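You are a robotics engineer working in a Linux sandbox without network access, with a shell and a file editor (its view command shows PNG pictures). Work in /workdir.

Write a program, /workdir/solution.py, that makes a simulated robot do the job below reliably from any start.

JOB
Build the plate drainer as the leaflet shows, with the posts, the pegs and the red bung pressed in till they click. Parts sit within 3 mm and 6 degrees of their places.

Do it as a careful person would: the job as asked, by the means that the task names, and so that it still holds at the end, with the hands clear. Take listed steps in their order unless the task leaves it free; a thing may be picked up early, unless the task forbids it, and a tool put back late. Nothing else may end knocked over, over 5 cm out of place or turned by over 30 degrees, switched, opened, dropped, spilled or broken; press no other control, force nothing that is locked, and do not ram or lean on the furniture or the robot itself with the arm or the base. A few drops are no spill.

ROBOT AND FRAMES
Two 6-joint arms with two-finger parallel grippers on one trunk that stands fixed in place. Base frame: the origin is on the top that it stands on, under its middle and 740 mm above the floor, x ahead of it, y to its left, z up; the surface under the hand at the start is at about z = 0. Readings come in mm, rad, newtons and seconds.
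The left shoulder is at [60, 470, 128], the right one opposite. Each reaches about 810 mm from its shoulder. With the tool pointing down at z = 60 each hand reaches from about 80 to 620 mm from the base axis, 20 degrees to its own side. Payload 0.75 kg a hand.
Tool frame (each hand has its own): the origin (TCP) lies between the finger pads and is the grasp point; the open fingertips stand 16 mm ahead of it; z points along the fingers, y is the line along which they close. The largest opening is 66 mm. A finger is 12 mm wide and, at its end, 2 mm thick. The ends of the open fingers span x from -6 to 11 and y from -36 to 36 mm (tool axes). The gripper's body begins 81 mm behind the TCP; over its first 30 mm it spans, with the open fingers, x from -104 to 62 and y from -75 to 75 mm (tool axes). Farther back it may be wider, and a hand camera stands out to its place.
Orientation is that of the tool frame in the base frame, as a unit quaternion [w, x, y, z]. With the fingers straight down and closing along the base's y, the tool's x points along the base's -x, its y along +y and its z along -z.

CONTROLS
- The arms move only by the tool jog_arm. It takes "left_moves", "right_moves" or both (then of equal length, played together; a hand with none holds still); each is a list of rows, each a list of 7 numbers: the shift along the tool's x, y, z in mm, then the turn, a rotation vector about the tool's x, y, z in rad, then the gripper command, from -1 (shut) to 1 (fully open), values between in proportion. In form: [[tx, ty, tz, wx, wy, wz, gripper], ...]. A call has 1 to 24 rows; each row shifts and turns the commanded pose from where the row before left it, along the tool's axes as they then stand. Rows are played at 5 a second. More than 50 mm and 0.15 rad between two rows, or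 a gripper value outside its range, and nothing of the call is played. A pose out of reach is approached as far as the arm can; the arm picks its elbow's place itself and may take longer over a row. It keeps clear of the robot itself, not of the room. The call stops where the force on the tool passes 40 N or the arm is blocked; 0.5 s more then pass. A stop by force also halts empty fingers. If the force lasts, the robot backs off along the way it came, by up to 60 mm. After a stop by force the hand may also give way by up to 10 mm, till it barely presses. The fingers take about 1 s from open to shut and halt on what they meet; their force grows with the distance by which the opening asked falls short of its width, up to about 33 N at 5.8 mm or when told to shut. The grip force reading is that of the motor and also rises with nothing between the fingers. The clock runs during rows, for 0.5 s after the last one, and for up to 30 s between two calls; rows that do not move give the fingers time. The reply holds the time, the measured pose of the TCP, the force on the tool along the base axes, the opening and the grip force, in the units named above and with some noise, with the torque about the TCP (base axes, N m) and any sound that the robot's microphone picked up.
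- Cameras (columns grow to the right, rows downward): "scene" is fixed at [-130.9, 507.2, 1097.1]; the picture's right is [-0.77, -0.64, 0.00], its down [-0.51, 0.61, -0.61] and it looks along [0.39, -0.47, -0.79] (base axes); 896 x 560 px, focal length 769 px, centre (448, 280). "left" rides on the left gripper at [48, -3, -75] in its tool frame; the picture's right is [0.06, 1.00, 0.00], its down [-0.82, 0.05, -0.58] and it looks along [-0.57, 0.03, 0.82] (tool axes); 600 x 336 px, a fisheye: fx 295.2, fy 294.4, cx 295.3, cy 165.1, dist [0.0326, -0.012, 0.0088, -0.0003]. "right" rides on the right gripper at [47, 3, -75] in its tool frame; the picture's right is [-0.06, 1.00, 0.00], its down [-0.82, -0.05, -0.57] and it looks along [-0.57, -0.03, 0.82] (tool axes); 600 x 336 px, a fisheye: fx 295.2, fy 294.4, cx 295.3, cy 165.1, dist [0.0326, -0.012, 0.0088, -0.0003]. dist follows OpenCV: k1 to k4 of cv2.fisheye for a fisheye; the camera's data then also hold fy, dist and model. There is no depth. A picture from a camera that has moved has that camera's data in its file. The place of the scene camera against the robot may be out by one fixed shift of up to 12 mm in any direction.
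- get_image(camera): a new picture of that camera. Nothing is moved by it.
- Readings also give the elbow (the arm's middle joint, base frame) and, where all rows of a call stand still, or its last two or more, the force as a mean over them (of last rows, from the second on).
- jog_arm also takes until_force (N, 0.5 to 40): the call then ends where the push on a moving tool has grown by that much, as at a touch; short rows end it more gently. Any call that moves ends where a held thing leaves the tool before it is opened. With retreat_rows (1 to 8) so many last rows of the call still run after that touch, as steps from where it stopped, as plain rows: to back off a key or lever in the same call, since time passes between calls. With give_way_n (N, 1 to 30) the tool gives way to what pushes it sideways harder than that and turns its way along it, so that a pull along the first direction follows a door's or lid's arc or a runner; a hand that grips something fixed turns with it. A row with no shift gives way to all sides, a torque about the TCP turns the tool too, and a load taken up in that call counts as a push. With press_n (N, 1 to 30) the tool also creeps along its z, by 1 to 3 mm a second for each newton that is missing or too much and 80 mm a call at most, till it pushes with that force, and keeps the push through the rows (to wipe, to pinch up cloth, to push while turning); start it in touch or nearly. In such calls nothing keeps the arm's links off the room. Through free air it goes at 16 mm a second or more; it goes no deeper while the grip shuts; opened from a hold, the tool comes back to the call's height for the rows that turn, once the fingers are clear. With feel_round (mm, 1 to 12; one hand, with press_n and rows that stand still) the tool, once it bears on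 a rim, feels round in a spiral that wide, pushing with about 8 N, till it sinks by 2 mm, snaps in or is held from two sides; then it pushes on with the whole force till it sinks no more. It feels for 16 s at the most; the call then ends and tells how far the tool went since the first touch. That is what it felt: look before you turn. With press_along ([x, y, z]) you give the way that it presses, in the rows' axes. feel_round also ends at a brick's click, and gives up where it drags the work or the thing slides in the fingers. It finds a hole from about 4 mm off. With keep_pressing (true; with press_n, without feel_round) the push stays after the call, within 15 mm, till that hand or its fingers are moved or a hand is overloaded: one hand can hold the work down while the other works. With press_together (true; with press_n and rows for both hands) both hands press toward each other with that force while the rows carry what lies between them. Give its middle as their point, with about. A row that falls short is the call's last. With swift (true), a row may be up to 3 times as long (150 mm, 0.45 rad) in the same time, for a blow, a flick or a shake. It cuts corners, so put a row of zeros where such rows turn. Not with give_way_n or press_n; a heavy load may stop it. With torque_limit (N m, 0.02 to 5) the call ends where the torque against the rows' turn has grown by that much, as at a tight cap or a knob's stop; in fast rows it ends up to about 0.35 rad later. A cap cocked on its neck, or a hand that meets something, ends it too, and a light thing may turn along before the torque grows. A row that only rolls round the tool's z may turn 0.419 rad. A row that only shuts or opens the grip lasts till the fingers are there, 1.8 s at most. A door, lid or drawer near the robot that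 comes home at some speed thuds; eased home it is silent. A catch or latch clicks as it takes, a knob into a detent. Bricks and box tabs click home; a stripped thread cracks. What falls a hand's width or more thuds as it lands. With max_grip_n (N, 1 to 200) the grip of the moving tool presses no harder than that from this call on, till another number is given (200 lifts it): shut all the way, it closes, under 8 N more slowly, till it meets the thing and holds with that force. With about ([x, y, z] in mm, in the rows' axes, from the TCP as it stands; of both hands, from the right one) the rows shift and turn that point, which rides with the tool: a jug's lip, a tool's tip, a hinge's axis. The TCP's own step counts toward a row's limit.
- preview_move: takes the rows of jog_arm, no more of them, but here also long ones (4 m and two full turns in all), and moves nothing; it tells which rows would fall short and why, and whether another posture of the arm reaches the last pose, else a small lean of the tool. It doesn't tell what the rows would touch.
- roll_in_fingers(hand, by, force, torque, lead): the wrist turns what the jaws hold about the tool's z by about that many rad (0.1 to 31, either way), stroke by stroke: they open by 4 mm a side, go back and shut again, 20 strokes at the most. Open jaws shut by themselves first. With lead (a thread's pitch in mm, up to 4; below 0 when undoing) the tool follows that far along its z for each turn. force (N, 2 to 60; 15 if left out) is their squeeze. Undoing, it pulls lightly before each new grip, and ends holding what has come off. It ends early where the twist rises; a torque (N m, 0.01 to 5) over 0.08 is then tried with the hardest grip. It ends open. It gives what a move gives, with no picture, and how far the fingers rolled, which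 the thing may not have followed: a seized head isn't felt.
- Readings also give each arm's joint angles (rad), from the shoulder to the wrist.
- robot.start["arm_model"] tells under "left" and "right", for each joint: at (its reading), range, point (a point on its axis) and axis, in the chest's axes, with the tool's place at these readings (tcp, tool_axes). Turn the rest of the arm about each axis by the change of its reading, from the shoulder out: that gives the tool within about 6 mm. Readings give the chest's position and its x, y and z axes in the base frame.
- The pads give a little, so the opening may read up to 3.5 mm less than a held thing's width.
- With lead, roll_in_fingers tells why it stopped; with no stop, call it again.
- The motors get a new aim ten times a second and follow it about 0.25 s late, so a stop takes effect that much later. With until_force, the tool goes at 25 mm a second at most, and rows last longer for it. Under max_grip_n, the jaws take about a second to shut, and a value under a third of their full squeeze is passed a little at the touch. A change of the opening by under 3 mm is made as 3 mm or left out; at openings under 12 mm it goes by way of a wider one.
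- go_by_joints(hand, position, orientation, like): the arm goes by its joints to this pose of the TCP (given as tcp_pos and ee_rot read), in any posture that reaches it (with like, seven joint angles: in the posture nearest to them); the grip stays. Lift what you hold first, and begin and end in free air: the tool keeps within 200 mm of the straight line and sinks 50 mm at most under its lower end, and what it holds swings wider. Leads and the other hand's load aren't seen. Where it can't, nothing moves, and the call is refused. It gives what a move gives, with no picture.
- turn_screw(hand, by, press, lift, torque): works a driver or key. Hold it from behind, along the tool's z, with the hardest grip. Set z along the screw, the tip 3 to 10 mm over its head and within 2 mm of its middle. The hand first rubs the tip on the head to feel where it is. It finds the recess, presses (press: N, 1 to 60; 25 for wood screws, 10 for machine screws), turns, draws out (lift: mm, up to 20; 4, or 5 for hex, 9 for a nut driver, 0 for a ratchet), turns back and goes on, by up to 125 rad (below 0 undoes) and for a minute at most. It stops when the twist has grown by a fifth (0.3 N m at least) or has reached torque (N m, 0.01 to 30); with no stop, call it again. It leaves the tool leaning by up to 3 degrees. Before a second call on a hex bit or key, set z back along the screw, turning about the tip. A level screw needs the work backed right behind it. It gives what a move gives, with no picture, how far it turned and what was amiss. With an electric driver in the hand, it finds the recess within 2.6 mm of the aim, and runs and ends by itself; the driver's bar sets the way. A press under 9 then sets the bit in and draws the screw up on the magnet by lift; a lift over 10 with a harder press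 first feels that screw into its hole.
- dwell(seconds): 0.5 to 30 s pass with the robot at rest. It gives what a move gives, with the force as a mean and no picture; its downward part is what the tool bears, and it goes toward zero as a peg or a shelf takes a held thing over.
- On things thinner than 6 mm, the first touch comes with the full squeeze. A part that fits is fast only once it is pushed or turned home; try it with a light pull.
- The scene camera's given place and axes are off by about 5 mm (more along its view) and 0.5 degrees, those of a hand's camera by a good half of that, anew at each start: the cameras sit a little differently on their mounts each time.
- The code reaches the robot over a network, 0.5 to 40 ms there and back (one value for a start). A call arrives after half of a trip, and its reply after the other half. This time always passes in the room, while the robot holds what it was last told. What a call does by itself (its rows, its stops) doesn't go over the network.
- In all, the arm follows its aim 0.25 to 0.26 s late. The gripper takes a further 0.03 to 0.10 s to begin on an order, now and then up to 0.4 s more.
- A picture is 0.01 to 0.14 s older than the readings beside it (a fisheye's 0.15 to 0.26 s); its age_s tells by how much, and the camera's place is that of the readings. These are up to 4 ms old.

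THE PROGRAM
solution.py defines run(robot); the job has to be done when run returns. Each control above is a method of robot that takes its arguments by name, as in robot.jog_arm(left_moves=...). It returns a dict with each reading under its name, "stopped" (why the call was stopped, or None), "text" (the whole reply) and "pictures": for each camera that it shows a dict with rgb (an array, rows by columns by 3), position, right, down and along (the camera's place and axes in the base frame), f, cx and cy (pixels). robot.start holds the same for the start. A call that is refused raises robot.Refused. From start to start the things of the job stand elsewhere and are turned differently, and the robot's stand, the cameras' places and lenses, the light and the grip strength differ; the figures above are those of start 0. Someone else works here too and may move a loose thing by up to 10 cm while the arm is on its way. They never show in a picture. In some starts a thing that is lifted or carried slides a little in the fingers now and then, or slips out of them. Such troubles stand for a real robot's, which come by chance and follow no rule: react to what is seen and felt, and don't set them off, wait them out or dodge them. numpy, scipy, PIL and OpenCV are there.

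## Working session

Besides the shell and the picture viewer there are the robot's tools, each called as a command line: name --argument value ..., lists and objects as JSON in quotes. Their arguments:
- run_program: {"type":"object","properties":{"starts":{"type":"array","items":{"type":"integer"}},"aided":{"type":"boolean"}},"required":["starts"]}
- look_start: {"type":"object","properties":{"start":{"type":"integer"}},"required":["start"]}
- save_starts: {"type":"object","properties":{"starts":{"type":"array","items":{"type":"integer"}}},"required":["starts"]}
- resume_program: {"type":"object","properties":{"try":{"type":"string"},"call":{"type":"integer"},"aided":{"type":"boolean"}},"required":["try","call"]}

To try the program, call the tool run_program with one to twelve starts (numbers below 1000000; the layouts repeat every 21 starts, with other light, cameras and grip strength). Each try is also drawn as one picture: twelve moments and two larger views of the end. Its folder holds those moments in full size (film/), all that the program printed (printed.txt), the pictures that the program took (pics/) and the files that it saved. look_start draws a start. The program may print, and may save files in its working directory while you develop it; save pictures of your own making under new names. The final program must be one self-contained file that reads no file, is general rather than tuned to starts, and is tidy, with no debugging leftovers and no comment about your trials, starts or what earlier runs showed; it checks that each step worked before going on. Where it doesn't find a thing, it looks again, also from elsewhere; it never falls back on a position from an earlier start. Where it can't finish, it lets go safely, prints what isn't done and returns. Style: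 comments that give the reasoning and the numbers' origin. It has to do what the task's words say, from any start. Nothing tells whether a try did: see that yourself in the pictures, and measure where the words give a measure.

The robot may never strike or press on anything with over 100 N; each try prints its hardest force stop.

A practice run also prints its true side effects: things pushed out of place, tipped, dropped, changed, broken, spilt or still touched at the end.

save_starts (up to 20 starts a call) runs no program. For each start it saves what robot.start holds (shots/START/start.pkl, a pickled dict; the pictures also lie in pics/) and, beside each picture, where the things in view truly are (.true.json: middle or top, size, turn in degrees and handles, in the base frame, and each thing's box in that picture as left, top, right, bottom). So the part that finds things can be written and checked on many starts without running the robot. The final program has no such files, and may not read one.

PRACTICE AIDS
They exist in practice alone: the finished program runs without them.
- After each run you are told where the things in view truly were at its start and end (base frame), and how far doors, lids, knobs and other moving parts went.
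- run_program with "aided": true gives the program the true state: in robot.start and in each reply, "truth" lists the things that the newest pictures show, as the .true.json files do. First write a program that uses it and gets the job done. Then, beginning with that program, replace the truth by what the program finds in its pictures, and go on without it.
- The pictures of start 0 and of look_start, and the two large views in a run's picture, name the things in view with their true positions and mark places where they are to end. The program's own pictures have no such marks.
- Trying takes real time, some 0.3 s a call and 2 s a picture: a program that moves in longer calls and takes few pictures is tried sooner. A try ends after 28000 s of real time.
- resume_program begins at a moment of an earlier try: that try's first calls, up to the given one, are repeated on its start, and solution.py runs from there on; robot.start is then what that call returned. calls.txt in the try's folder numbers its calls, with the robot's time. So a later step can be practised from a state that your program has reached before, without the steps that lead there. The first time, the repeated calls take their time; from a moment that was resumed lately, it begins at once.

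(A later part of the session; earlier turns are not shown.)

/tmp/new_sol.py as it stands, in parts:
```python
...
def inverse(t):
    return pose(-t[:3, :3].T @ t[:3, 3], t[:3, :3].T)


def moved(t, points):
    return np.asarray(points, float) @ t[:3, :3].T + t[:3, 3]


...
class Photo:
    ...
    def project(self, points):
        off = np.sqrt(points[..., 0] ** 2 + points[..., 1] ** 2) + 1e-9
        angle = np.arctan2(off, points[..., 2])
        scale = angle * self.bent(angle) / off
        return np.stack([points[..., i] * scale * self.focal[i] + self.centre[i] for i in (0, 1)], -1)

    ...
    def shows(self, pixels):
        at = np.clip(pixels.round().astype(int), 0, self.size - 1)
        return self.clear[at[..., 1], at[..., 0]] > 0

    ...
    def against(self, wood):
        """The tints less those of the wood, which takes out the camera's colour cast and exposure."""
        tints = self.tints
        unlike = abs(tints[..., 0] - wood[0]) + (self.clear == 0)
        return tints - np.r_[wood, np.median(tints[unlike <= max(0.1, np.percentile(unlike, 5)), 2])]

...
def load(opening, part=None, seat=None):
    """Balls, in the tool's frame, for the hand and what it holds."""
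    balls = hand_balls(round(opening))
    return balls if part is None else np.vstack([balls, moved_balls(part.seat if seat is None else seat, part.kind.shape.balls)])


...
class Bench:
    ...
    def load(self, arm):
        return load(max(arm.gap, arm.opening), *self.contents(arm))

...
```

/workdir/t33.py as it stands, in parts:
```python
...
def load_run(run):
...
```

```bash
cd /workdir; sed -n '1,175p' runs/026_start115/trace.txt | grep -n '^>\|^!\|^<' | cut -c1-120 | head -70; sed -n '871,927p;968,1031p' runs/026_start115/trace.txt | cut -c1-130; ls runs/026_start115/ov | head -50 | tr '\n' ' '; cat ov.py | head -30
```

```text
1:> find base  #23 t=27.8 cpu=2
10:< find True
19:> rummage leaflet   #23 t=27.8 cpu=7
29:< rummage True
30:> rummage leaflet   #23 t=27.8 cpu=17
36:< rummage True
37:> find stand  #23 t=27.8 cpu=25
42:< find True
43:> find block  #23 t=27.8 cpu=27
48:< find True
49:> find caddy  #23 t=27.8 cpu=29
52:< find True
53:> find bung  #23 t=27.8 cpu=34
60:< find True
61:> find long rail  #23 t=27.8 cpu=35
65:< find True
66:> find long rail  #23 t=27.8 cpu=36
69:< find True
70:> find short rail  #23 t=27.8 cpu=37
71:< find False
72:> find short rail  #23 t=27.8 cpu=38
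73:< find False
74:> calibrate base #23 t=27.8 cpu=39
83:> confirm stand #40 t=79.2 cpu=41
85:< confirm True
86:> confirm block #43 t=83.5 cpu=41
88:< confirm True
89:> confirm caddy #46 t=87.4 cpu=41
91:< confirm True
92:> confirm bung #48 t=88.9 cpu=41
94:< confirm True
95:> confirm long rail #51 t=92.6 cpu=41
97:< confirm True
98:> confirm long rail #53 t=96.9 cpu=41
100:< confirm True
101:> hunt short rail #56 t=105.0 cpu=41
102:> rummage short rail   #65 t=120.0 cpu=43
107:< rummage True
108:> rummage short rail   #73 t=136.1 cpu=50
113:< rummage True
114:> hunt short rail #73 t=136.1 cpu=58
115:> rummage short rail   #81 t=153.6 cpu=59
119:< rummage False
120:> rummage short rail   #97 t=188.6 cpu=75
125:< rummage True
126:> rummage short rail   #114 t=225.8 cpu=89
131:< rummage True
132:> rummage short rail   #122 t=245.2 cpu=99
136:< rummage False
137:> rummage short rail   #130 t=259.0 cpu=105
142:< rummage True
143:> rummage short rail   #139 t=286.7 cpu=120
148:< rummage True
149:> install bung #139 t=286.7 cpu=135
150:> pick left bung grasp[1]  #139 t=286.7 cpu=135
151:> reach_for left bung grasp[1]  #140 t=306.0 cpu=135
153:< reach_for [ 0.32 -0.07 -0.85 -0.    0.    0.  ]
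154:> fit bung bung  #149 t=316.8 cpu=135
155:> watch bung  #150 t=319.8 cpu=135
156:< watch [ 1.12  0.12  2.45 -2.37  0.62  2.7 ]
161:> lower bung  bung 4 #155 t=330.3 cpu=137
169:< lower [0.81 0.49 5.67]
170:> press left 33 13 #162 t=337.4 cpu=137
174:< fit True
175:> install hoop #167 t=344.0 cpu=137
> install short rail #815 t=1187.5 cpu=225
> pick right short rail grasp[0]  #815 t=1187.5 cpu=226
> reach_for right short rail grasp[0]  #816 t=1193.2 cpu=226
   [818] r short rail n=103 s=0.05 [1.1 1.  0.5] [-0.  -0.7 -0.1] REJECTED
   [818] r short rail n=104 s=0.06 [2.2 1.8 0.3] [ 0.  -0.1 -0.3] REJECTED
> confirm short rail #819 t=1197.4 cpu=227
   [821] l short rail n=141 s=0.08 [  0.7 -19.4  -0.5] [ 0.  -0.3  1.9] REJECTED
   [823] l short rail n=51 s=0.12 [ 0.1 40.9 -0.1] [-0.2  0.1 -7.6] REJECTED
   [825] l short rail n=171 s=0.03 [ 1.1 -1.  -0.1] [ 0.   0.  -0.6] REJECTED
< confirm False
!  reach_for the short rail is not where it was seen
!  pick the short rail is not where it was seen
> recover #826 t=1211.2 cpu=228
> hunt short rail #826 t=1211.2 cpu=228
> rummage short rail   #861 t=1259.9 cpu=235
   [854] l short rail n=76 s=0.27 [1.4 2.3 1.3] [ 2.1 -5.2 -2.8] REJECTED
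   [858] l short rail n=37 s=0.07 [1.4 2.1 1.1] [ 2.1 -5.2 -2.8] REJECTED
< rummage False
> rummage short rail   #871 t=1281.9 cpu=240
   [864] l short rail n=79 s=0.38 [-3.4 -0.6  0.2] [0.  0.  3.7] REJECTED
   [866] l short rail n=62 s=0.34 [-2.6  0.1 -0.5] [-0.1 -0.   3.6] REJECTED
   [868] l short rail n=82 s=0.40 [-3.5 -0.  -0.1] [-0.  -0.   3.7] REJECTED
< rummage False
> rummage short rail   #879 t=1298.7 cpu=248
   [872] l short rail n=134 s=0.47 [-3.1 -0.2 -0.1] [0.  0.1 0.6] 
   [874] l short rail n=121 s=0.68 [-4.4 -0.   0.2] [-0.  -0.1  0.5] 
   [876] l short rail n=60 s=0.65 [-3.9 -0.6  0.3] [-0.  -0.1  0.6] 
   [878] l short rail n=164 s=0.40 [-4.  -1.  -0.3] [ 0.1 -0.   0.8] REJECTED
< rummage True
> pick right short rail grasp[2]  #879 t=1298.7 cpu=262
> reach_for right short rail grasp[2]  #880 t=1316.4 cpu=262
   [883] r short rail n=98 s=0.03 [-0.  -0.2 -0. ] [ 0.   0.1 -0.1] REJECTED
   [883] r short rail n=69 s=0.14 [-21.3 -11.3  -1.3] [-0.1  1.8 -5.1] REJECTED
> confirm short rail #884 t=1325.3 cpu=262
   [886] r short rail n=113 s=0.03 [ 1.4 -0.4  0.1] [-0.  -0.1 -1.7] REJECTED
   [888] r short rail n=202 s=0.06 [-2.8  0.1 -0.4] [0.1 0.6 0.4] REJECTED
   [891] r short rail n=136 s=0.04 [-1.  -1.  -0.1] [ 0.1 -0.1  1. ] REJECTED
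< confirm False
!  reach_for the short rail is not where it was seen
!  pick the short rail is not where it was seen
> recover #892 t=1338.5 cpu=263
> hunt short rail #892 t=1338.5 cpu=264
> rummage short rail   #900 t=1349.0 cpu=266
   [893] r short rail n=35 s=0.41 [ 2.5  5.3 -7.6] [6.4 9.7 5.1] REJECTED
   [897] r short rail n=56 s=0.02 [ 2.3  5.1 -7.6] [6.4 9.7 5.2] REJECTED
   [899] r short rail n=128 s=0.15 [ 2.2  5.  -7.6] [6.3 9.8 5.3] REJECTED
< rummage False
> rummage short rail   #908 t=1369.4 cpu=273
   [901] r short rail n=102 s=0.06 [1.3 2.5 0.1] [ 1.  -0.2 -3.1] REJECTED
   [903] r short rail n=109 s=0.64 [1.3 2.6 0.4] [ 1.  -0.5 -3.1] 
   [905] r short rail n=122 s=0.02 [1.3 2.6 0.3] [ 1.  -0.2 -3.1] REJECTED
   [907] r short rail n=109 s=0.69 [1.4 2.6 0.2] [ 1.   0.1 -3.1] 
< rummage True
> pick left short rail grasp[50]  #908 t=1369.4 cpu=290
> reach_for left short rail grasp[50]  #910 t=1394.9 cpu=291
   [912] l short rail n=178 s=0.57 [1.  0.5 1.5] [0.3 0.3 0.3] 
< reach_for [ 1.14  0.39  1.22 -0.    0.   -0.  ]
> install short rail #967 t=1462.2 cpu=296
> pick right short rail grasp[]  #967 t=1462.2 cpu=302
> reach_for right short rail grasp[]  #968 t=1474.0 cpu=302
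   [971] r short rail n=142 s=0.09 [ 0.6  0.9 -1.3] [-0.2  0.6  1.5] REJECTED
   [971] r short rail n=166 s=0.26 [  7.2 -13.6 -39.7] [ 0.7 -1.9  2.1] REJECTED
> confirm short rail #972 t=1483.9 cpu=303
   [974] r short rail n=113 s=0.44 [-0.   1.1 -0.5] [3.4 9.1 1.8] REJECTED
   [976] r short rail n=182 s=0.04 [-0.3  1.3  0.8] [ 0.1  0.7 -0.1] REJECTED
< confirm False
!  reach_for the short rail is not where it was seen
!  pick the short rail is not where it was seen
> recover #977 t=1492.2 cpu=304
> hunt short rail #977 t=1492.2 cpu=304
> rummage short rail   #987 t=1510.4 cpu=306
   [978] r short rail n=81 s=0.18 [-2.2  4.5  0.9] [-5.7  0.3 -3.8] REJECTED
   [980] r short rail n=77 s=0.24 [-2.1  4.3  0.1] [-5.9  0.5 -3.9] REJECTED
   [983] r short rail n=116 s=0.18 [-2.2  4.5  1.3] [-5.6  0.  -3.9] REJECTED
   [986] r short rail n=89 s=0.16 [-2.2  4.5  0.6] [-5.7  0.3 -3.8] REJECTED
< rummage False
> rummage short rail   #998 t=1540.2 cpu=326
   [988] r short rail n=112 s=0.47 [ 0.4 -4.1  0.4] [-2.2 -0.2 -2.6] 
   [991] r short rail n=112 s=0.15 [ 0.4 -4.2  0.4] [-2.2 -0.2 -2.5] REJECTED
< rummage False
> rummage short rail   #1007 t=1569.5 cpu=336
   [1000] r short rail n=147 s=0.05 [-0.6  1.3 20.2] [-4.5 11.1 -7.2] REJECTED
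   [1004] r short rail n=191 s=0.40 [-0.4  1.3 20.9] [-4.5 11.  -7.2] REJECTED
   [1006] r short rail n=110 s=0.12 [ 0.3  1.5 19.8] [-4.5 11.1 -7.3] REJECTED
< rummage False
> rummage short rail   #1015 t=1589.7 cpu=345
   [1008] r short rail n=116 s=0.07 [18.9 -0.2 16.3] [-0.   4.9 -0. ] REJECTED
   [1010] r short rail n=87 s=0.32 [18.3 -0.  16.6] [ 0.1  5.1 -0. ] REJECTED
   [1012] r short rail n=111 s=0.18 [18.4 -0.3 16.2] [-0.  5.  0.] REJECTED
   [1014] r short rail n=38 s=0.33 [18.2  0.1 17.3] [ 0.1  5.1 -0. ] REJECTED
< rummage False
> rummage short rail   #1048 t=1654.4 cpu=367
   [1041] r short rail n=87 s=0.49 [ 0.8 -0.4 -0.7] [-6.1 -0.   0.7] 
   [1043] r short rail n=24 s=0.51 [ 0.7 -0.1 -1.2] [-6.   0.   0.7] 
   [1045] r short rail n=105 s=0.61 [ 0.8  0.1 -1. ] [-6.1 -0.   0.6] 
< rummage True
> rummage short rail   #1118 t=1763.0 cpu=387
   [1111] l short rail n=29 s=0.37 [-0.1 -5.7  8.3] [  9.6  22.3 -24.7] REJECTED
   [1115] l short rail n=30 s=0.24 [ 0.2 -5.9  8.2] [  9.5  22.2 -24.8] REJECTED
< rummage False
> rummage short rail   #1126 t=1777.6 cpu=392
   [1119] l short rail n=88 s=0.41 [-12.8   6.1  -0.1] [-0.1  0.1 -3.9] REJECTED
   [1121] l short rail n=105 s=0.39 [-12.9   6.5  -0.2] [ 0.   0.  -3.8] REJECTED
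   [1123] l short rail n=88 s=0.43 [-12.7   6.5   0.3] [-0.1 -0.  -3.9] REJECTED
   [1125] l short rail n=74 s=0.20 [-12.6   7.3   0.2] [ 0.1 -0.  -3.8] REJECTED
< rummage False
> rummage short rail   #1134 t=1808.3 cpu=411
   [1127] l short rail n=180 s=0.47 [-2.6 -0.5 -0.6] [-0.  -0.2  0.9] 
   [1129] l short rail n=101 s=0.66 [-1.2 -0.  -0.6] [ 0.1 -0.2  0.7] 
   [1131] l short rail n=160 s=0.40 [-1.5 -0.7 -0.8] [-0.2 -0.1  0.9] REJECTED
   [1133] l short rail n=164 s=0.40 [-1.  -0.  -0.7] [ 0.2 -0.3  0.7] REJECTED
< rummage True
> rummage short rail   #1142 t=1831.3 cpu=425
   [1135] l short rail n=139 s=0.49 [22.6  0.3 -1.1] [ 0.1 -0.4 -1.2] 
   [1137] l short rail n=209 s=0.63 [22.7  0.1 -0.8] [ 0.1 -0.2 -1.1] 
   [1139] l short rail n=142 s=0.65 [21.9  0.3 -1. ] [ 0.2  0.1 -1.1] 
   [1141] l short rail n=189 s=0.63 [22.5  0.6 -1.1] [-0.2 -0.3 -1. ] 
< rummage True
> pick left short rail grasp[0]  #1142 t=1831.3 cpu=441
> reach_for left short rail grasp[0]  #1142 t=1831.3 cpu=441
   [1144] l short rail n=102 s=0.53 [-1.3 -0.1  0.6] [ 0.4 -0.2 -0. ] 
0003.pkl 0005.pkl 0007.pkl 0009.pkl 0011.pkl 0014.pkl 0016.pkl 0018.pkl 0020.pkl 0022.pkl 0024.pkl 0026.pkl 0028.pkl 0030.pkl 0033.pkl 0035.pkl 0037.pkl 0039.pkl 0042.pkl 0045.pkl 0047.pkl 0050.pkl 0052.pkl 0055.pkl 0058.pkl 0060.pkl 0062.pkl 0064.pkl 0066.pkl 0068.pkl 0070.pkl 0072.pkl 0074.pkl 0076.pkl 0078.pkl 0080.pkl 0082.pkl 0084.pkl 0086.pkl 0088.pkl 0090.pkl 0092.pkl 0094.pkl 0096.pkl 0099.pkl 0101.pkl 0103.pkl 0105.pkl 0107.pkl 0109.pkl """ov.py RUN n1 n2 ... : overlays of the chart on the run's pictures. n may be n:x0,y0,x1,y1"""
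from dv import *
KINDS={k.name:k for k in list(globals().values()) if isinstance(k,Kind)}
def loadov(run,n,log=None):
    log=log or pickle.load(open(run+'/log.pkl','rb'));d=pickle.load(open(f'{run}/ov/{n:04d}.pkl','rb'))
    c=dict(log[n][2]['pictures'][d['side']]);c['rgb']=cv2.imread(f"{run}/im/{n:04d}_{d['side']}.png")[...,::-1]
    ph=Photo(c);ph.clear=cv2.imdecode(d['clear'],0);ph.cam=d['cam'];ph.number=n
    return ph,[(KINDS[k],p,s) for k,p,s in d['things']]
def show(run,n,crop=None,w=900,draw=True,log=None):
    ph,T=loadov(run,n,log);crop=crop or (0,0,600,336);s=w/(crop[2]-crop[0])
    im=cv2.resize((255*(np.clip(ph.rgb,0,255)/255)**.75).astype(np.uint8),None,fx=s,fy=s,interpolation=cv2.INTER_CUBIC)[...,::-1].copy()
    items=[(k.shape,inverse(ph.cam)@p) for k,p,_ in T]
    for (k,p,on),it in zip(T,items):
        if not(on and draw):continue
        _,px,nn,_=ph.edges(*it,[x for x in items if x is not it])
        for a,b in zip(px,nn):
            a=(a+.5)*s-.5;t=b[::-1]*(1,-1)*max(1,s*.4);cv2.line(im,tuple(((a-t)*16).astype(int)),tuple(((a+t)*16).astype(int)),(0,255,0) if k.name in('base','stand','block') else (255,0,255),1,cv2.LINE_AA,4)
    im=im[int(crop[1]*s):int(crop[3]*s),int(crop[0]*s):int(crop[2]*s)].copy();cv2.putText(im,f'{run[5:]} {n}',(3,16),0,.55,(0,255,255),1);return im
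if __name__=='__main__':
    ims=[];crop=None;w=800;cols=2;draw=True
    for a in sys.argv[1:]:
        if a.startswith('runs'):run=a.rstrip('/');log=pickle.load(open(run+'/log.pkl','rb'))
        elif a.startswith('c='):crop=tuple(map(int,a[2:].split(','))) if a[2:] else None
        elif a.startswith('w='):w=int(a[2:]);cols=1800//w
        elif a.startswith('d='):draw=a=='d=1'
        else:ims.append(show(run,int(a),crop,w,draw,log))
    tile(ims,'a',cols)
```

```bash
cd /workdir; sed -n 101,148p runs/026_start115/trace.txt | cut -c1-130; python3 ov.py w=600 runs/026_start115 16 18 70 72 133 135 818 821 883 886 971 974
```

```text
> hunt short rail #56 t=105.0 cpu=41
> rummage short rail   #65 t=120.0 cpu=43
   [58] l short rail n=140 s=0.61 [ 4.3 -4.1 -1.7] [-0.   0.1  2.8] 
   [60] l short rail n=25 s=0.49 [ 4.8 -3.9 -1.3] [0.  0.1 2.8] 
   [62] l short rail n=115 s=0.45 [ 4.7 -5.6 -2. ] [0.  0.2 2.8] REJECTED
   [64] l short rail n=77 s=0.85 [ 4.6 -3.1 -2.9] [0.2 0.2 2.9] 
< rummage True
> rummage short rail   #73 t=136.1 cpu=50
   [66] l short rail n=169 s=0.51 [-15.9  -5.   -0.5] [0.1 0.  6.2] 
   [68] l short rail n=113 s=0.13 [-15.   -4.2   0.1] [-0.   0.   6.2] REJECTED
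   [70] l short rail n=203 s=0.51 [-15.   -4.    0.3] [-0.2  0.   6.2] 
   [72] l short rail n=149 s=0.30 [-15.   -2.9   0.6] [ 0.1 -0.1  6.2] REJECTED
< rummage True
> hunt short rail #73 t=136.1 cpu=58
> rummage short rail   #81 t=153.6 cpu=59
   [74] l short rail n=116 s=0.20 [ 3.3  0.1 -3.3] [-0.  14.3  0.1] REJECTED
   [78] l short rail n=138 s=0.22 [ 2.5  1.  -2.6] [ 0.  14.3  0. ] REJECTED
   [80] l short rail n=89 s=0.16 [ 3.   0.7 -3. ] [ 0.  14.3  0.1] REJECTED
< rummage False
> rummage short rail   #97 t=188.6 cpu=75
   [90] l short rail n=171 s=0.51 [-32.3  -1.9  -1.2] [-0.1  0.2 -4.9] 
   [92] l short rail n=171 s=0.52 [-32.5  -1.1  -1.3] [-0.1  0.1 -4.8] 
   [94] l short rail n=186 s=0.53 [-32.9  -1.5  -1.1] [-0.1  0.2 -4.9] 
   [96] l short rail n=171 s=0.47 [-32.4  -0.1   0.5] [ 0.2 -0.2 -4.4] 
< rummage True
> rummage short rail   #114 t=225.8 cpu=89
   [107] r short rail n=113 s=0.56 [-16.7  -5.1   0.6] [-0.2  0.1  5.8] 
   [109] r short rail n=97 s=0.57 [-16.3  -5.2  -0.3] [-0.1 -0.   5.8] 
   [111] r short rail n=40 s=0.16 [-16.5  -4.6   0.1] [0.  0.  5.8] REJECTED
   [113] r short rail n=87 s=0.66 [-16.8  -4.5   0.3] [-0.1  0.   5.8] 
< rummage True
> rummage short rail   #122 t=245.2 cpu=99
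   [115] r short rail n=94 s=0.37 [-3.8 -3.4  2.2] [-1.   0.9 -2.3] REJECTED
   [119] r short rail n=67 s=0.28 [-3.8 -3.7  2.7] [-1.1 -0.2 -2.3] REJECTED
   [121] r short rail n=66 s=0.36 [-3.8 -3.5  2.4] [-1.   0.3 -2.4] REJECTED
< rummage False
> rummage short rail   #130 t=259.0 cpu=105
   [123] r short rail n=143 s=0.39 [-1.4  3.4 -0. ] [-0.1 -0.   0.3] REJECTED
   [125] r short rail n=112 s=0.26 [-1.3  2.9  0.1] [0.  0.1 0.3] REJECTED
   [127] r short rail n=209 s=0.50 [-1.7  1.7  0.3] [-0.1  0.2  0.4] 
   [129] r short rail n=205 s=0.51 [-1.4  3.1  1.4] [0.1 0.3 0.4] 
< rummage True
> rummage short rail   #139 t=286.7 cpu=120
   [131] r short rail n=193 s=0.59 [-26.4   2.1   0. ] [-0.2 -0.1 -1. ] 
   [133] r short rail n=122 s=0.35 [-26.3   2.3   0. ] [-0.   0.  -1.1] REJECTED
   [135] r short rail n=142 s=0.56 [-26.3   2.6  -0. ] [-0.2 -0.1 -1.1] 
   [138] r short rail n=114 s=0.43 [-26.5   2.2  -0.1] [-0.1  0.1 -1.1] REJECTED
< rummage True
```

View /workdir/v/a.png

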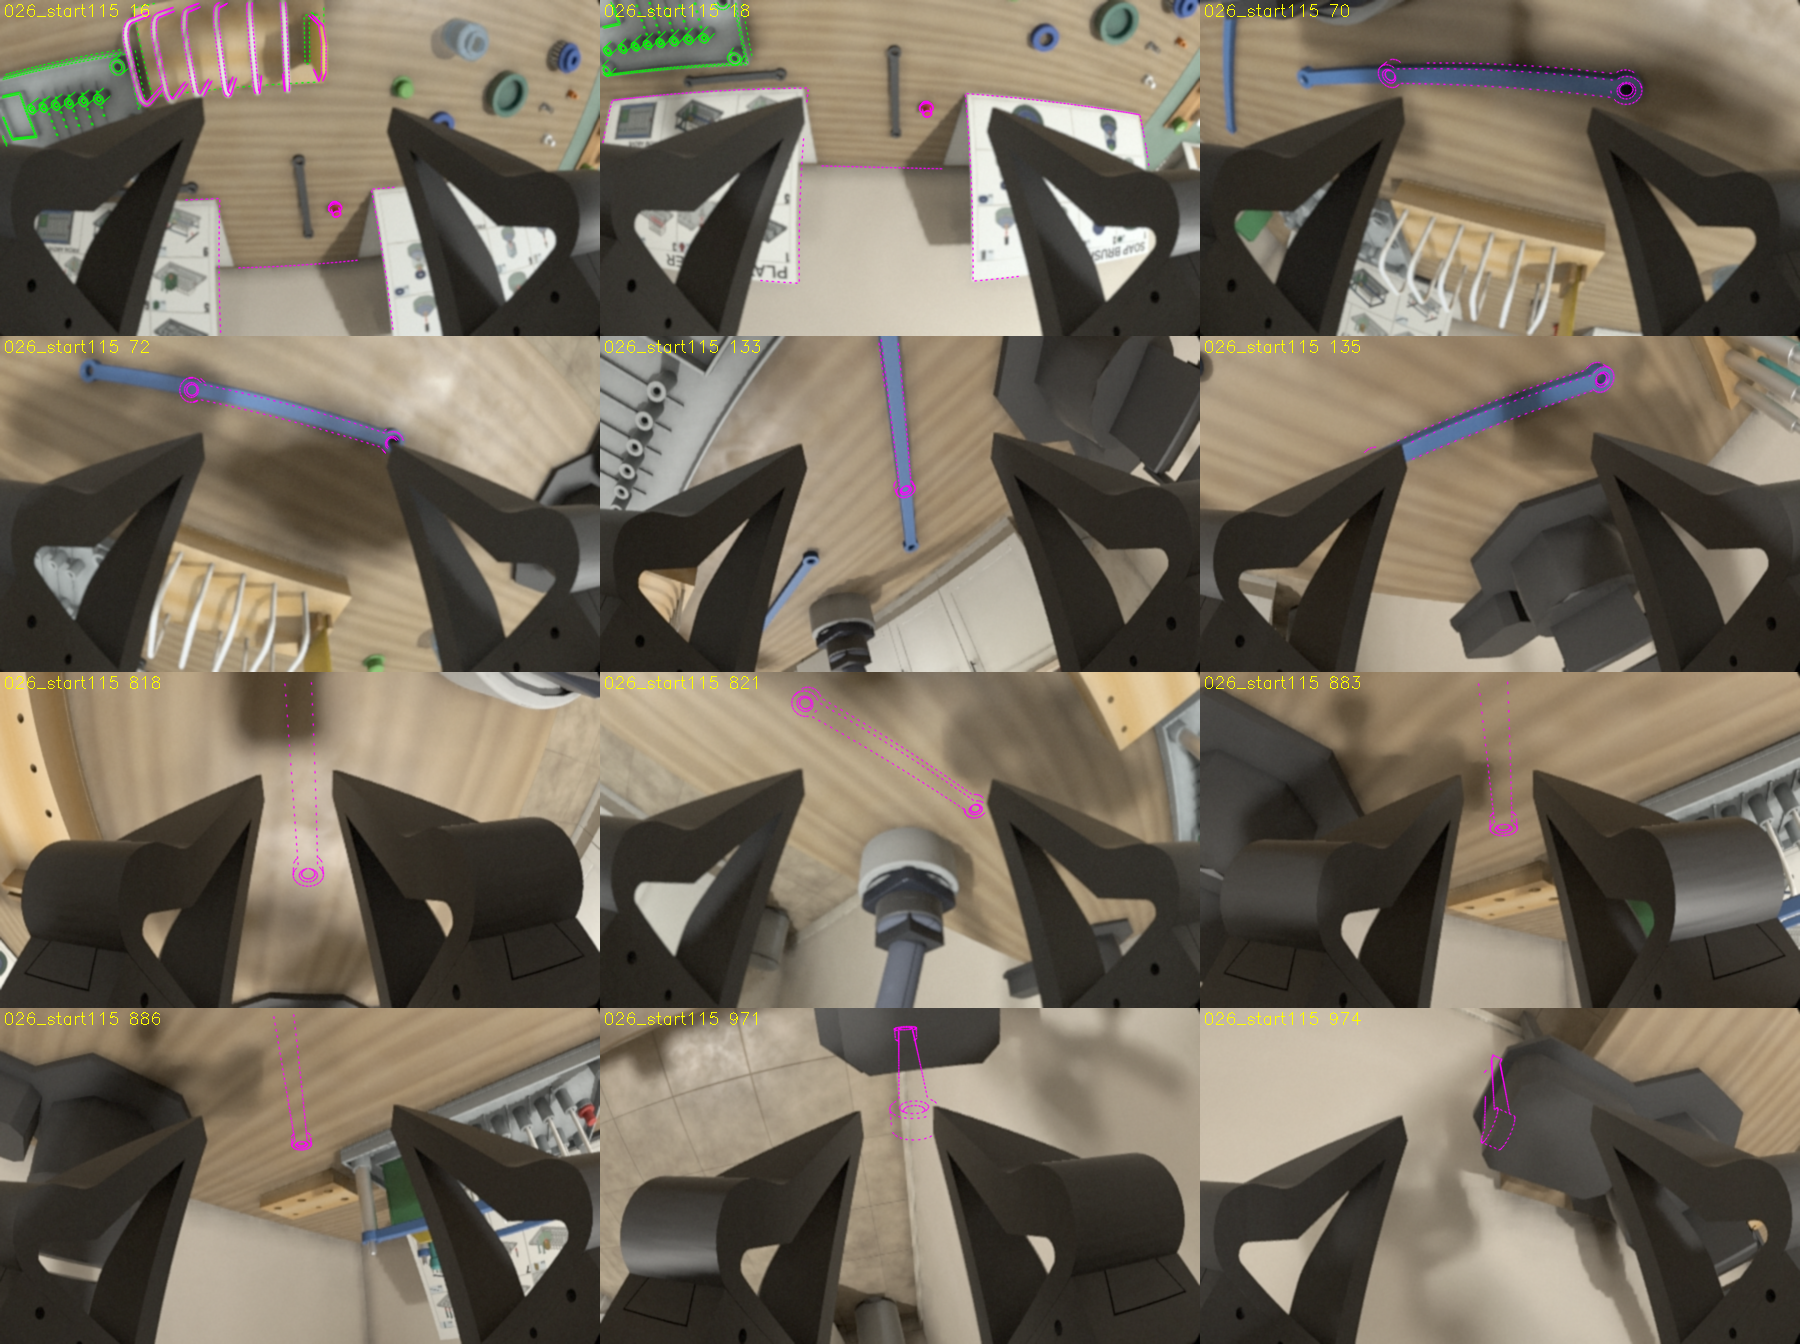

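```bash
cd /workdir; cat src/30_photo.py; cat t33.py
```

```text
# ---------------------------------------------------------------------------------------------
# Pictures: the lens, edges and paints.
# ---------------------------------------------------------------------------------------------

def climb(draws, scores, sizes, stages):
    """Hill climbing by random steps. Returns several distinct leaders, the best first.

    `sizes` tells how far a unit of each coordinate moves the shape. A stage names the coarseness
    for `scores`, how far to scatter the leaders, how far apart to keep them and how many.
    """
    random = np.random.default_rng(0)
    for coarseness, scatter, apart, count in stages:
        if scatter:
            more = np.repeat(draws, 1200 // len(draws), 0)
            draws = np.vstack([draws, more + random.normal(size=more.shape) * np.minimum(scatter / sizes, 0.6)])
        draws, leaders = draws[np.argsort(-scores(draws, coarseness))], []
        while len(draws) and len(leaders) < count:
            leaders.append(draws[0])
            draws = draws[np.linalg.norm((draws - draws[0]) * sizes, axis=1) > apart]
        draws = np.array(leaders)
    return draws


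class Photo:
    def __init__(self, picture):
        self.focal = np.array([picture["f"], picture["fy"]], np.float32)
        self.centre = np.array([picture["cx"], picture["cy"]], np.float32)
        self.bend = np.array(picture["dist"], np.float32)
        self.rgb = cv2.GaussianBlur(np.asarray(picture["rgb"], np.float32), (0, 0), 0.6)
        self.size = np.array(self.rgb.shape[1::-1])
        self.cover([])

    def bent(self, angle):
        """OpenCV's fisheye model: the factor by which the lens stretches an angle off its axis."""
        a, k = np.minimum(angle, 1.4) ** 2, self.bend
        return 1 + a * (k[0] + a * (k[1] + a * (k[2] + a * k[3])))

    def project(self, points):
        off = np.sqrt(points[..., 0] ** 2 + points[..., 1] ** 2) + 1e-9
        angle = np.arctan2(off, points[..., 2])
        scale = angle * self.bent(angle) / off
        return np.stack([points[..., i] * scale * self.focal[i] + self.centre[i] for i in (0, 1)], -1)

    def cells(self, turns, shifts, points, scale, low, high):
        """For many poses at once: the rows and columns of some points in a window of a scaled-down map."""
        seen = np.float32(turns) @ np.float32(points).T + np.float32(shifts[..., None])
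        at = (self.project(seen.transpose(0, 2, 1)) + 0.5) / scale
        return tuple(np.clip(at[..., i] - np.float32(low[i]), 0, int(high[i] - low[i] - 1)).astype(int) for i in (1, 0))

    def rays(self, pixels):
        flat = (np.asarray(pixels, float) - self.centre) / self.focal
        angle = off = np.linalg.norm(flat, axis=-1, keepdims=True) + 1e-9
        for _ in range(6):
            angle = off / self.bent(angle)
        return np.concatenate([flat * np.sin(angle) / off, np.cos(angle)], -1)

    def cover(self, bodies):
        """Rule out the picture's border and, with the same margin, all that lies behind some convex bodies."""
        self.clear = np.pad(np.ones(self.size[::-1] - 6, np.uint8), 3)
        for corners in bodies:
            i, j = np.triu_indices(len(corners), 1)
            share = np.linspace(0, 1, 7)[:, None, None]
            pixels = self.project(corners[i] * share + corners[j] * (1 - share)).reshape(-1, 2)
            hull = cv2.convexHull(pixels.round().astype(np.int32))
            cv2.fillConvexPoly(self.clear, hull, 0)
            cv2.polylines(self.clear, [hull], True, 0, 6)

    def shows(self, pixels):
        at = np.clip(pixels.round().astype(int), 0, self.size - 1)
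        return self.clear[at[..., 1], at[..., 0]] > 0

    @staticmethod
    def hidden(points, others):
        """Which points lie behind one of some (shape, pose) pairs, all in the camera's frame."""
        hidden, sight = np.zeros(len(points), bool), unit(points)
        for other, place in others:
            middle = moved(place, other.middle)
            near = middle @ middle - np.maximum(sight @ middle, 0) ** 2 < (other.radius + 1) ** 2
            if near.any():
                back = inverse(place)
                hidden[near] |= other.hides(back[:3, 3], moved(back, points[near]), 1.0, 4.0)
        return hidden

    def edges(self, shape, place, others=()):
        """The shape's edge points in view: points, pixels, normals in the picture, cues."""
        eye = inverse(place)[:3, 3]
        point, tangent, side, cue = shape.facing(eye)
        seen = moved(place, point)
        pixel = self.project(seen)
        keep = np.flatnonzero(self.shows(pixel))
        keep = keep[~shape.hides(eye, point[keep], -0.2, 3.5)]
        keep = keep[~self.hidden(seen[keep], others)]
        point, pixel = point[keep], pixel[keep]
        along = unit(self.project(moved(place, point + 0.1 * tangent[keep])) - pixel)
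        normal = along[:, ::-1] * (1, -1)
        inward = dots(normal, self.project(moved(place, point + 0.1 * side[keep])) - pixel)
        return point, pixel, normal * np.where(inward < 0, -1, 1)[:, None], cue[keep]

    def slopes(self, place, point):
        """How each point's pixel moves with a nudge of the shape: points x 2 x 6."""
        pixel = self.project(moved(place, point))
        by_shift = np.stack([self.project(moved(place, point + 0.01 * e)) - pixel for e in (X, Y, Z)], 2) / 0.01
        return np.concatenate([by_shift, np.cross(point[:, None], by_shift)], 2)

    def promise(self, shape, place, others, alike):
        """The information on a shape's pose to be hoped for; edges before things coloured `alike` give little."""
        point, _, normal, _ = self.edges(shape, place, others)
        rows = np.einsum("ni,nij->nj", normal, self.slopes(place, point))
        return (rows.T * np.where(self.hidden(5 * moved(place, point), alike), 0.1, 1)) @ rows

    @staticmethod
    def contrast(slope, level, weights):
        """Contrast per pixel, and the cosine between the change of colour and a cue's weights."""
        change = slope / level
        return np.sqrt(dots(slope, slope)) / level.mean(-1), dots(change, weights) / np.sqrt(dots(change, change) + 1e-12)

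    @staticmethod
    def suits(agree, cue):
        """An edge counts only where the colour changes the way that its cue expects."""
        return np.clip(5 * agree + (cue == ANY), 0, 1)

    def crossings(self, pixel, normal, cue, reach):
        """Along each normal: where edges cross it (px) and how clear each is (0 to 1)."""
        steps = np.arange(-reach - 1, reach + 1.01, 0.5)
        if not len(pixel):
            return np.zeros((2, 0, 1))
        line = pixel[:, None] + normal[:, None] * steps[:, None]
        profile = 0
        for aside in (-1.2, 0, 1.2):
            at = (line + aside * (normal[:, ::-1] * (1, -1))[:, None]).astype(np.float32)
            profile = profile + cv2.remap(self.rgb, at, None, cv2.INTER_CUBIC, borderMode=cv2.BORDER_REPLICATE) / 3
        slope = profile[:, 2:] - profile[:, :-2]
        clear, agree = self.contrast(slope, cv2.blur(profile, (9, 1))[:, 1:-1] + 25, CUES[cue][:, None])
        clear = clear * self.suits(agree, cue[:, None]) * self.shows(line[:, 1:-1])
        size = np.linalg.norm(slope, axis=2)
        before, here, after = size[:, :-2], size[:, 1:-1], size[:, 2:]
        peak = (here > before) & (here >= after)
        where = steps[2:-2] + 0.25 * peak * (before - after) / np.minimum(before - 2 * here + after, -1e-6)
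        clear = clear[:, 1:-1] ** 2
        # The cameras' grain gives contrasts of about 0.02 a pixel; a plain edge gives 0.1 or more.
        return where, peak * clear / (clear + 0.06 ** 2)

    def edge_layers(self, low, high, cue):
        """For a window of the picture at half size, and 12 directions: the edges that suit a cue."""
        window = np.s_[2 * low[1]:2 * high[1], 2 * low[0]:2 * high[0]]
        small = cv2.resize(self.rgb[window], None, fx=0.5, fy=0.5, interpolation=cv2.INTER_AREA)
        level = cv2.blur(small, (3, 3)) + 25
        dx, dy = (cv2.Sobel(small, -1, *d, scale=1 / 8) for d in ((1, 0), (0, 1)))
        angles = np.arange(6, dtype=np.float32)[:, None, None, None] * np.pi / 6
        size, agree = self.contrast(dx * np.cos(angles) + dy * np.sin(angles), level, CUES[cue].astype(np.float32))
        layers = np.concatenate([size * self.suits(agree, cue), size * self.suits(-agree, cue)])
        layers *= (layers > 0.88 * layers.max(0)) * self.clear[window][::2, ::2]
        return layers ** 2 / (layers ** 2 + 0.08 ** 2)

    @staticmethod
    def nearness(layer, blur):
        """How near each pixel is to an edge. Clutter has edges everywhere, so the local mean is taken off."""
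        disc = cv2.getStructuringElement(cv2.MORPH_ELLIPSE, (2 * blur - 1,) * 2)
        layer = cv2.GaussianBlur(cv2.dilate(layer, disc), (0, 0), 0.7 * blur)
        return layer - 0.7 * cv2.blur(layer, (8 * blur + 5,) * 2)

    @property
    def tints(self):
        """Logarithms of blue over red, of green over their mean, and of brightness."""
        red, green, blue = np.log(np.maximum(self.rgb, 0) + 4).transpose(2, 0, 1)
        return np.dstack([blue - red, green - (red + blue) / 2, green])

    def against(self, wood):
        """The tints less those of the wood, which takes out the camera's colour cast and exposure."""
        tints = self.tints
        unlike = abs(tints[..., 0] - wood[0]) + (self.clear == 0)
        return tints - np.r_[wood, np.median(tints[unlike <= max(0.1, np.percentile(unlike, 5)), 2])]

    def stain(self, paint, wood, alike):
        """At half size: 1 where a paint shows, 0 where not, 0.4 where things coloured `alike` leave it open."""
        tints = self.against(wood).astype(np.float32)
        mask = cv2.inRange(tints, *paint) > 0
        if paint == WHITE:      # white wire differs from pale plastic only by being thin and brighter
            mask &= cv2.morphologyEx(tints[..., 2], cv2.MORPH_TOPHAT, np.ones((13, 13))) > 0.12
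        mask = cv2.dilate(np.float32(mask), np.ones((4, 4)))[1::2, 1::2]
        explained = np.zeros_like(mask)
        explained[mask > 0] = self.hidden(3000 * self.rays(2 * np.argwhere(mask)[:, ::-1] + 0.5), alike)
        return np.where(self.clear[::2, ::2], mask * (1 - 0.6 * cv2.dilate(explained, np.ones((5, 5)))), 0.4)

    def scan(self, table, bodies, halo, wood, swing):
        """Rough places on the table, as (score, pose), at which some points fall on their paints.

        `bodies` maps paints to points; the `halo` points lie round them and should miss the paints.
        """
        tints, random, eye = self.against(wood).astype(np.float32), np.random.default_rng(0), inverse(table)
        maps, draws = [], []
        for paint, points in bodies.items():
            mask = cv2.inRange(tints, *paint) // 255 * self.clear
            layer = cv2.dilate(mask, np.ones((3, 3))).astype(np.float32)
            maps.append({blur: (cv2.GaussianBlur(layer, (0, 0), blur) - 0.5) * self.clear for blur in (1, 2)})
            # A draw supposes that a painted pixel shows one of the points, at a random heading.
            rays = self.rays(np.argwhere(mask)[:, ::-1]) @ eye[:3, :3].T
            rays = rays[rays[:, 2] < -eye[2, 3] / 800]
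            if len(rays) < 12:
                return []
            ray, point, yaw = random.choice(rays, 6000), random.choice(points, 6000), random.uniform(-swing, swing, 6000)
            hit = eye[:3, 3] + ray * ((point[:, 2] - eye[2, 3]) / ray[:, 2])[:, None]
            draws.append(np.c_[(hit - Rotation.from_rotvec(np.outer(yaw, Z)).apply(point))[:, :2] / 100, yaw])
        samples = [random.choice(points, 48) for points in bodies.values()]

        def pixels(draws, points):
            turns = table[:3, :3] @ Rotation.from_rotvec(np.outer(draws[:, 2], Z)).as_matrix()
            return self.cells(turns, moved(table, draws * (100, 100, 0)), points, 1, (0, 0), self.size)

        def scores(draws, blur):
            around = pixels(draws, halo)
            return np.mean([layers[blur][pixels(draws, points)].mean(1) - 0.6 * layers[blur][around].mean(1)
                            for layers, points in zip(maps, samples)], 0) - (abs(wrap(draws[:, 2])) > swing)

        sizes = np.array([100, 100, np.hypot(halo[:, 0], halo[:, 1]).mean()])
        best = climb(np.vstack(draws), scores, sizes, [(2, 0, 25, 30), (2, 12, 25, 15), (1, 5, 25, 8), (1, 2, 30, 4)])
        return [(score, on_table(100 * x, 100 * y, yaw)) for score, (x, y, yaw) in zip(scores(best, 1), best)]

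"""t33.py RUN.. : the survey's finds on recorded overviews"""
import sys,os,pickle,time,glob
ns={'__name__':'sol'};exec(''.join(open(f).read() for f in sorted(glob.glob('/workdir/src/*.py'))),ns);globals().update({k:v for k,v in ns.items() if not k.startswith('__')})
np.set_printoptions(suppress=True,linewidth=200,precision=1)
class Stub:
    def __init__(s,run):
        s.run=run;s.log=pickle.load(open(run+'/log.pkl','rb'));s.start=dict(s.log[0][2]);s.start['pictures']={c:dict(p,rgb=cv2.imread(f'{run}/pics/000_{c}.png')[...,::-1]) for c,p in s.start['pictures'].items()}
    def get_image(s,camera):
        o=dict(s.log[s.i][2]);o['pictures']={c:dict(p,rgb=cv2.imread(f'{s.run}/im/{s.i:04d}_{c}.png')[...,::-1]) for c,p in o['pictures'].items()};return o
def load_run(run):
    R=Stub(run);B=Builder(R);photos=[]
    for a in B.arms:a.find_fingers()
    for i,(n,k,o) in enumerate(R.log):
        if n=='jog_arm':
            for a in B.arms:a.read(o)
        if n=='get_image':
            R.i=i;photos.append(getattr(B,k['camera']).photograph());photos[-1].n=i
            if len(photos)==10:break
    return B,photos
def final(run):
    f=sorted(glob.glob(run+'/ov/*.pkl'));return pickle.load(open(f[min(len(f)-1,38)],'rb'))['things']
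if __name__=='__main__':
  V='-v' in sys.argv
  for run in [a for a in sys.argv[1:] if a[0]!='-']:
    B,photos=load_run(run);t0=time.process_time();base=B.expect(BASE);B.find(base,photos);B.find_room(photos);T=final(run);out=[]
    B.find_leaflets(photos)
    for kind in () if '-l' in sys.argv else (STAND, BLOCK, CADDY, BUNG, LONG_RAIL, LONG_RAIL, SHORT_RAIL, SHORT_RAIL):
        t=B.expect(kind)
        if V and kind is LEAFLET:
            for ph,p in B.sightings(t,photos):
                t.seat=p;B.chart.enter(t,flat(8,5))
                print('  sight',ph.n,p[:2,3],round(heading(p)/DEG),[((ph.camera@f.place)[:2,3],f.count,round(f.support,2)) for f in B.measure(t,[ph])])
        B.find(t,photos)
    for t in B.things:
        if t.holder is None and t.kind not in(TRUNK,ROOM):
            d=min([np.linalg.norm(p[:2,3]-t.place[:2,3]) for k,p,_ in T if k==t.kind.name]+[999])
            if t.lost:out.append(t.kind.name+' LOST')
            elif t.kind is LEAFLET:out.append(str(t.place[:2,3].round().astype(int)))
            elif d>15:out.append(f'{t.kind.name} OFF {d:.0f}')
    print(run[5:],int(run.split('start')[1])%21,*out,f'cpu {time.process_time()-t0:.0f}',flush=True)
```

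```bash
cd /workdir; for r in runs/02[02356]_*; do awk -v r=$r '/^> install/{exit} /^> (find|confirm)/{k=$2" "$3} /^< (find|confirm) False/{print r,k}' $r/trace.txt; done | sort | uniq -c
cat > t40.py <<'EOF'
from t33 import *
import collections
PT={'short rail':[(x,0,9.7) for x in range(-60,61,10)],'long rail':[(x,0,9.7) for x in range(-110,111,20)]}
for run in sys.argv[1:]:
    B,photos=load_run(run);out=collections.defaultdict(list)
    for ph in photos:
        d=pickle.load(open(f'{run}/ov/{ph.n:04d}.pkl','rb'));t=ph.against(ph.arm.wood)
        for k,p,on in d['things']:
            if k in PT and p[0,3]>-500:
                seen=moved(inverse(d['cam'])@p,np.array(PT[k],float));px=ph.project(seen);ok=ph.shows(px)&(np.linalg.norm(seen,axis=1)<500)
                if ok.sum()>6:
                    at=px[ok].round().astype(int);out[k].append(np.median(t[at[:,1],at[:,0]],0))
    np.set_printoptions(precision=2)
    print(run[5:],*[f'{k[0]} {np.median(v,0)} max{np.percentile(v,75,0)[2]:.2f}' for k,v in sorted(out.items())],[np.round(a.wood,2) for a in B.arms])
EOF
python3 t40.py runs/02[356]_*
```

```text
      2 runs/022_start3 find short
      1 runs/023_start95 find short
      1 runs/025_start107 confirm bung
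      2 runs/026_start115 find short
      1 runs/026_start116 find short
023_start92 l [ 0.94 -0.09 -0.12] max-0.02 s [ 0.42 -0.05 -0.6 ] max-0.59 [array([-0.57,  0.06], dtype=float32), array([-0.34,  0.07], dtype=float32)]
023_start93 l [ 1.   -0.08  0.05] max0.16 s [ 0.42 -0.05 -0.53] max-0.53 [array([-0.51,  0.05], dtype=float32), array([-0.45,  0.04], dtype=float32)]
023_start94 l [ 1.04 -0.08 -0.01] max0.18 s [ 0.42 -0.05 -0.63] max-0.56 [array([-0.51,  0.06], dtype=float32), array([-0.46,  0.04], dtype=float32)]
023_start95 l [ 1.1  -0.06 -0.01] max0.03 s [ 0.42 -0.05 -0.53] max-0.51 [array([-0.54,  0.06], dtype=float32), array([-0.43,  0.04], dtype=float32)]
023_start96 l [ 0.89 -0.09  0.05] max0.08 s [ 0.41 -0.05 -0.6 ] max-0.59 [array([-0.53,  0.07], dtype=float32), array([-0.47,  0.06], dtype=float32)]
023_start97 l [ 0.92 -0.09  0.11] max0.23 s [ 0.4  -0.05 -0.58] max-0.55 [array([-0.57,  0.07], dtype=float32), array([-0.51,  0.05], dtype=float32)]
023_start98 l [ 1.15 -0.07  0.02] max0.13 s [ 0.41 -0.05 -0.62] max-0.57 [array([-0.52,  0.06], dtype=float32), array([-0.42,  0.04], dtype=float32)]
023_start99 l [ 0.94 -0.11 -0.14] max-0.14 s [ 0.4  -0.05 -0.59] max-0.57 [array([-0.61,  0.07], dtype=float32), array([-0.52,  0.06], dtype=float32)]
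025_start100 l [ 0.9  -0.08  0.13] max0.13 s [ 0.38 -0.05 -0.53] max-0.52 [array([-0.46,  0.04], dtype=float32), array([-0.4 ,  0.03], dtype=float32)]
025_start101 l [ 1.05 -0.06  0.02] max0.02 s [ 0.38 -0.05 -0.56] max-0.56 [array([-0.55,  0.06], dtype=float32), array([-0.55,  0.02], dtype=float32)]
025_start102 l [ 1.12 -0.07 -0.08] max-0.07 s [ 0.41 -0.05 -0.58] max-0.58 [array([-0.45,  0.07], dtype=float32), array([-0.41,  0.04], dtype=float32)]
025_start103 l [ 1.04 -0.07 -0.06] max0.07 s [ 0.41 -0.05 -0.65] max-0.59 [array([-0.42,  0.06], dtype=float32), array([-0.4 ,  0.03], dtype=float32)]
025_start104 l [ 1.28 -0.07 -0.13] max0.03 s [ 0.43 -0.05 -0.53] max-0.52 [array([-0.59,  0.04], dtype=float32), array([-0.52,  0.04], dtype=float32)]
025_start105 l [ 1.14 -0.07 -0.11] max0.10 s [ 0.42 -0.05 -0.54] max-0.50 [array([-0.61,  0.07], dtype=float32), array([-0.58,  0.06], dtype=float32)]
025_start106 l [ 0.92 -0.08  0.05] max0.05 s [ 0.41 -0.05 -0.62] max-0.55 [array([-0.59,  0.03], dtype=float32), array([-0.43,  0.03], dtype=float32)]
025_start107 l [ 0.98 -0.09 -0.27] max0.04 s [ 0.42 -0.05 -0.56] max-0.52 [array([-0.46,  0.06], dtype=float32), array([-0.45,  0.05], dtype=float32)]
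025_start108 l [ 0.86 -0.08  0.13] max0.19 s [ 0.43 -0.05 -0.66] max-0.63 [array([-0.39,  0.08], dtype=float32), array([-0.52,  0.04], dtype=float32)]
025_start109 l [ 1.06 -0.07 -0.06] max-0.01 s [ 0.41 -0.05 -0.57] max-0.55 [array([-0.56,  0.05], dtype=float32), array([-0.48,  0.05], dtype=float32)]
025_start110 l [ 1.09 -0.08  0.01] max0.15 s [ 0.44 -0.05 -0.54] max-0.52 [array([-0.58,  0.08], dtype=float32), array([-0.56,  0.08], dtype=float32)]
025_start111 l [ 0.98 -0.08  0.1 ] max0.15 [array([-0.61,  0.06], dtype=float32), array([-0.54,  0.05], dtype=float32)]
026_start104 l [ 1.27 -0.07 -0.13] max0.01 s [ 0.43 -0.05 -0.54] max-0.51 [array([-0.59,  0.04], dtype=float32), array([-0.52,  0.04], dtype=float32)]
026_start112 l [ 0.92 -0.08 -0.03] max0.01 s [ 0.41 -0.05 -0.57] max-0.56 [array([-0.45,  0.05], dtype=float32), array([-0.43,  0.04], dtype=float32)]
026_start113 l [ 0.94 -0.09 -0.16] max-0.03 s [ 0.42 -0.05 -0.57] max-0.57 [array([-0.47,  0.06], dtype=float32), array([-0.45,  0.05], dtype=float32)]
026_start114 l [ 0.96 -0.03  0.04] max0.16 s [ 0.42 -0.05 -0.57] max-0.55 [array([-0.41,  0.04], dtype=float32), array([-0.33,  0.02], dtype=float32)]
026_start115 l [ 0.97 -0.08  0.09] max0.23 [array([-0.43,  0.07], dtype=float32), array([-0.41,  0.05], dtype=float32)]
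026_start116 l [ 0.87 -0.06 -0.12] max-0.04 s [ 0.42 -0.05 -0.58] max-0.55 [array([-0.41,  0.04], dtype=float32), array([-0.36,  0.02], dtype=float32)]
026_start117 l [ 0.91 -0.08  0.04] max0.05 s [ 0.41 -0.05 -0.59] max-0.58 [array([-0.5 ,  0.06], dtype=float32), array([-0.5 ,  0.02], dtype=float32)]
026_start118 l [ 1.11 -0.08 -0.04] max0.09 s [ 0.44 -0.05 -0.58] max-0.57 [array([-0.42,  0.05], dtype=float32), array([-0.4 ,  0.03], dtype=float32)]
026_start119 l [ 1.1  -0.06  0.02] max0.12 s [ 0.39 -0.04 -0.61] max-0.56 [array([-0.43,  0.07], dtype=float32), array([-0.44,  0.04], dtype=float32)]
026_start120 l [ 1.07 -0.09 -0.16] max-0.15 s [ 0.43 -0.05 -0.58] max-0.57 [array([-0.67,  0.06], dtype=float32), array([-0.54,  0.06], dtype=float32)]
026_start121 l [ 0.86 -0.08  0.12] max0.17 s [ 0.41 -0.05 -0.52] max-0.51 [array([-0.53,  0.06], dtype=float32), array([-0.45,  0.05], dtype=float32)]
026_start122 l [ 1.11 -0.06  0.02] max0.02 s [ 0.4  -0.05 -0.55] max-0.55 [array([-0.53,  0.06], dtype=float32), array([-0.46,  0.03], dtype=float32)]
```

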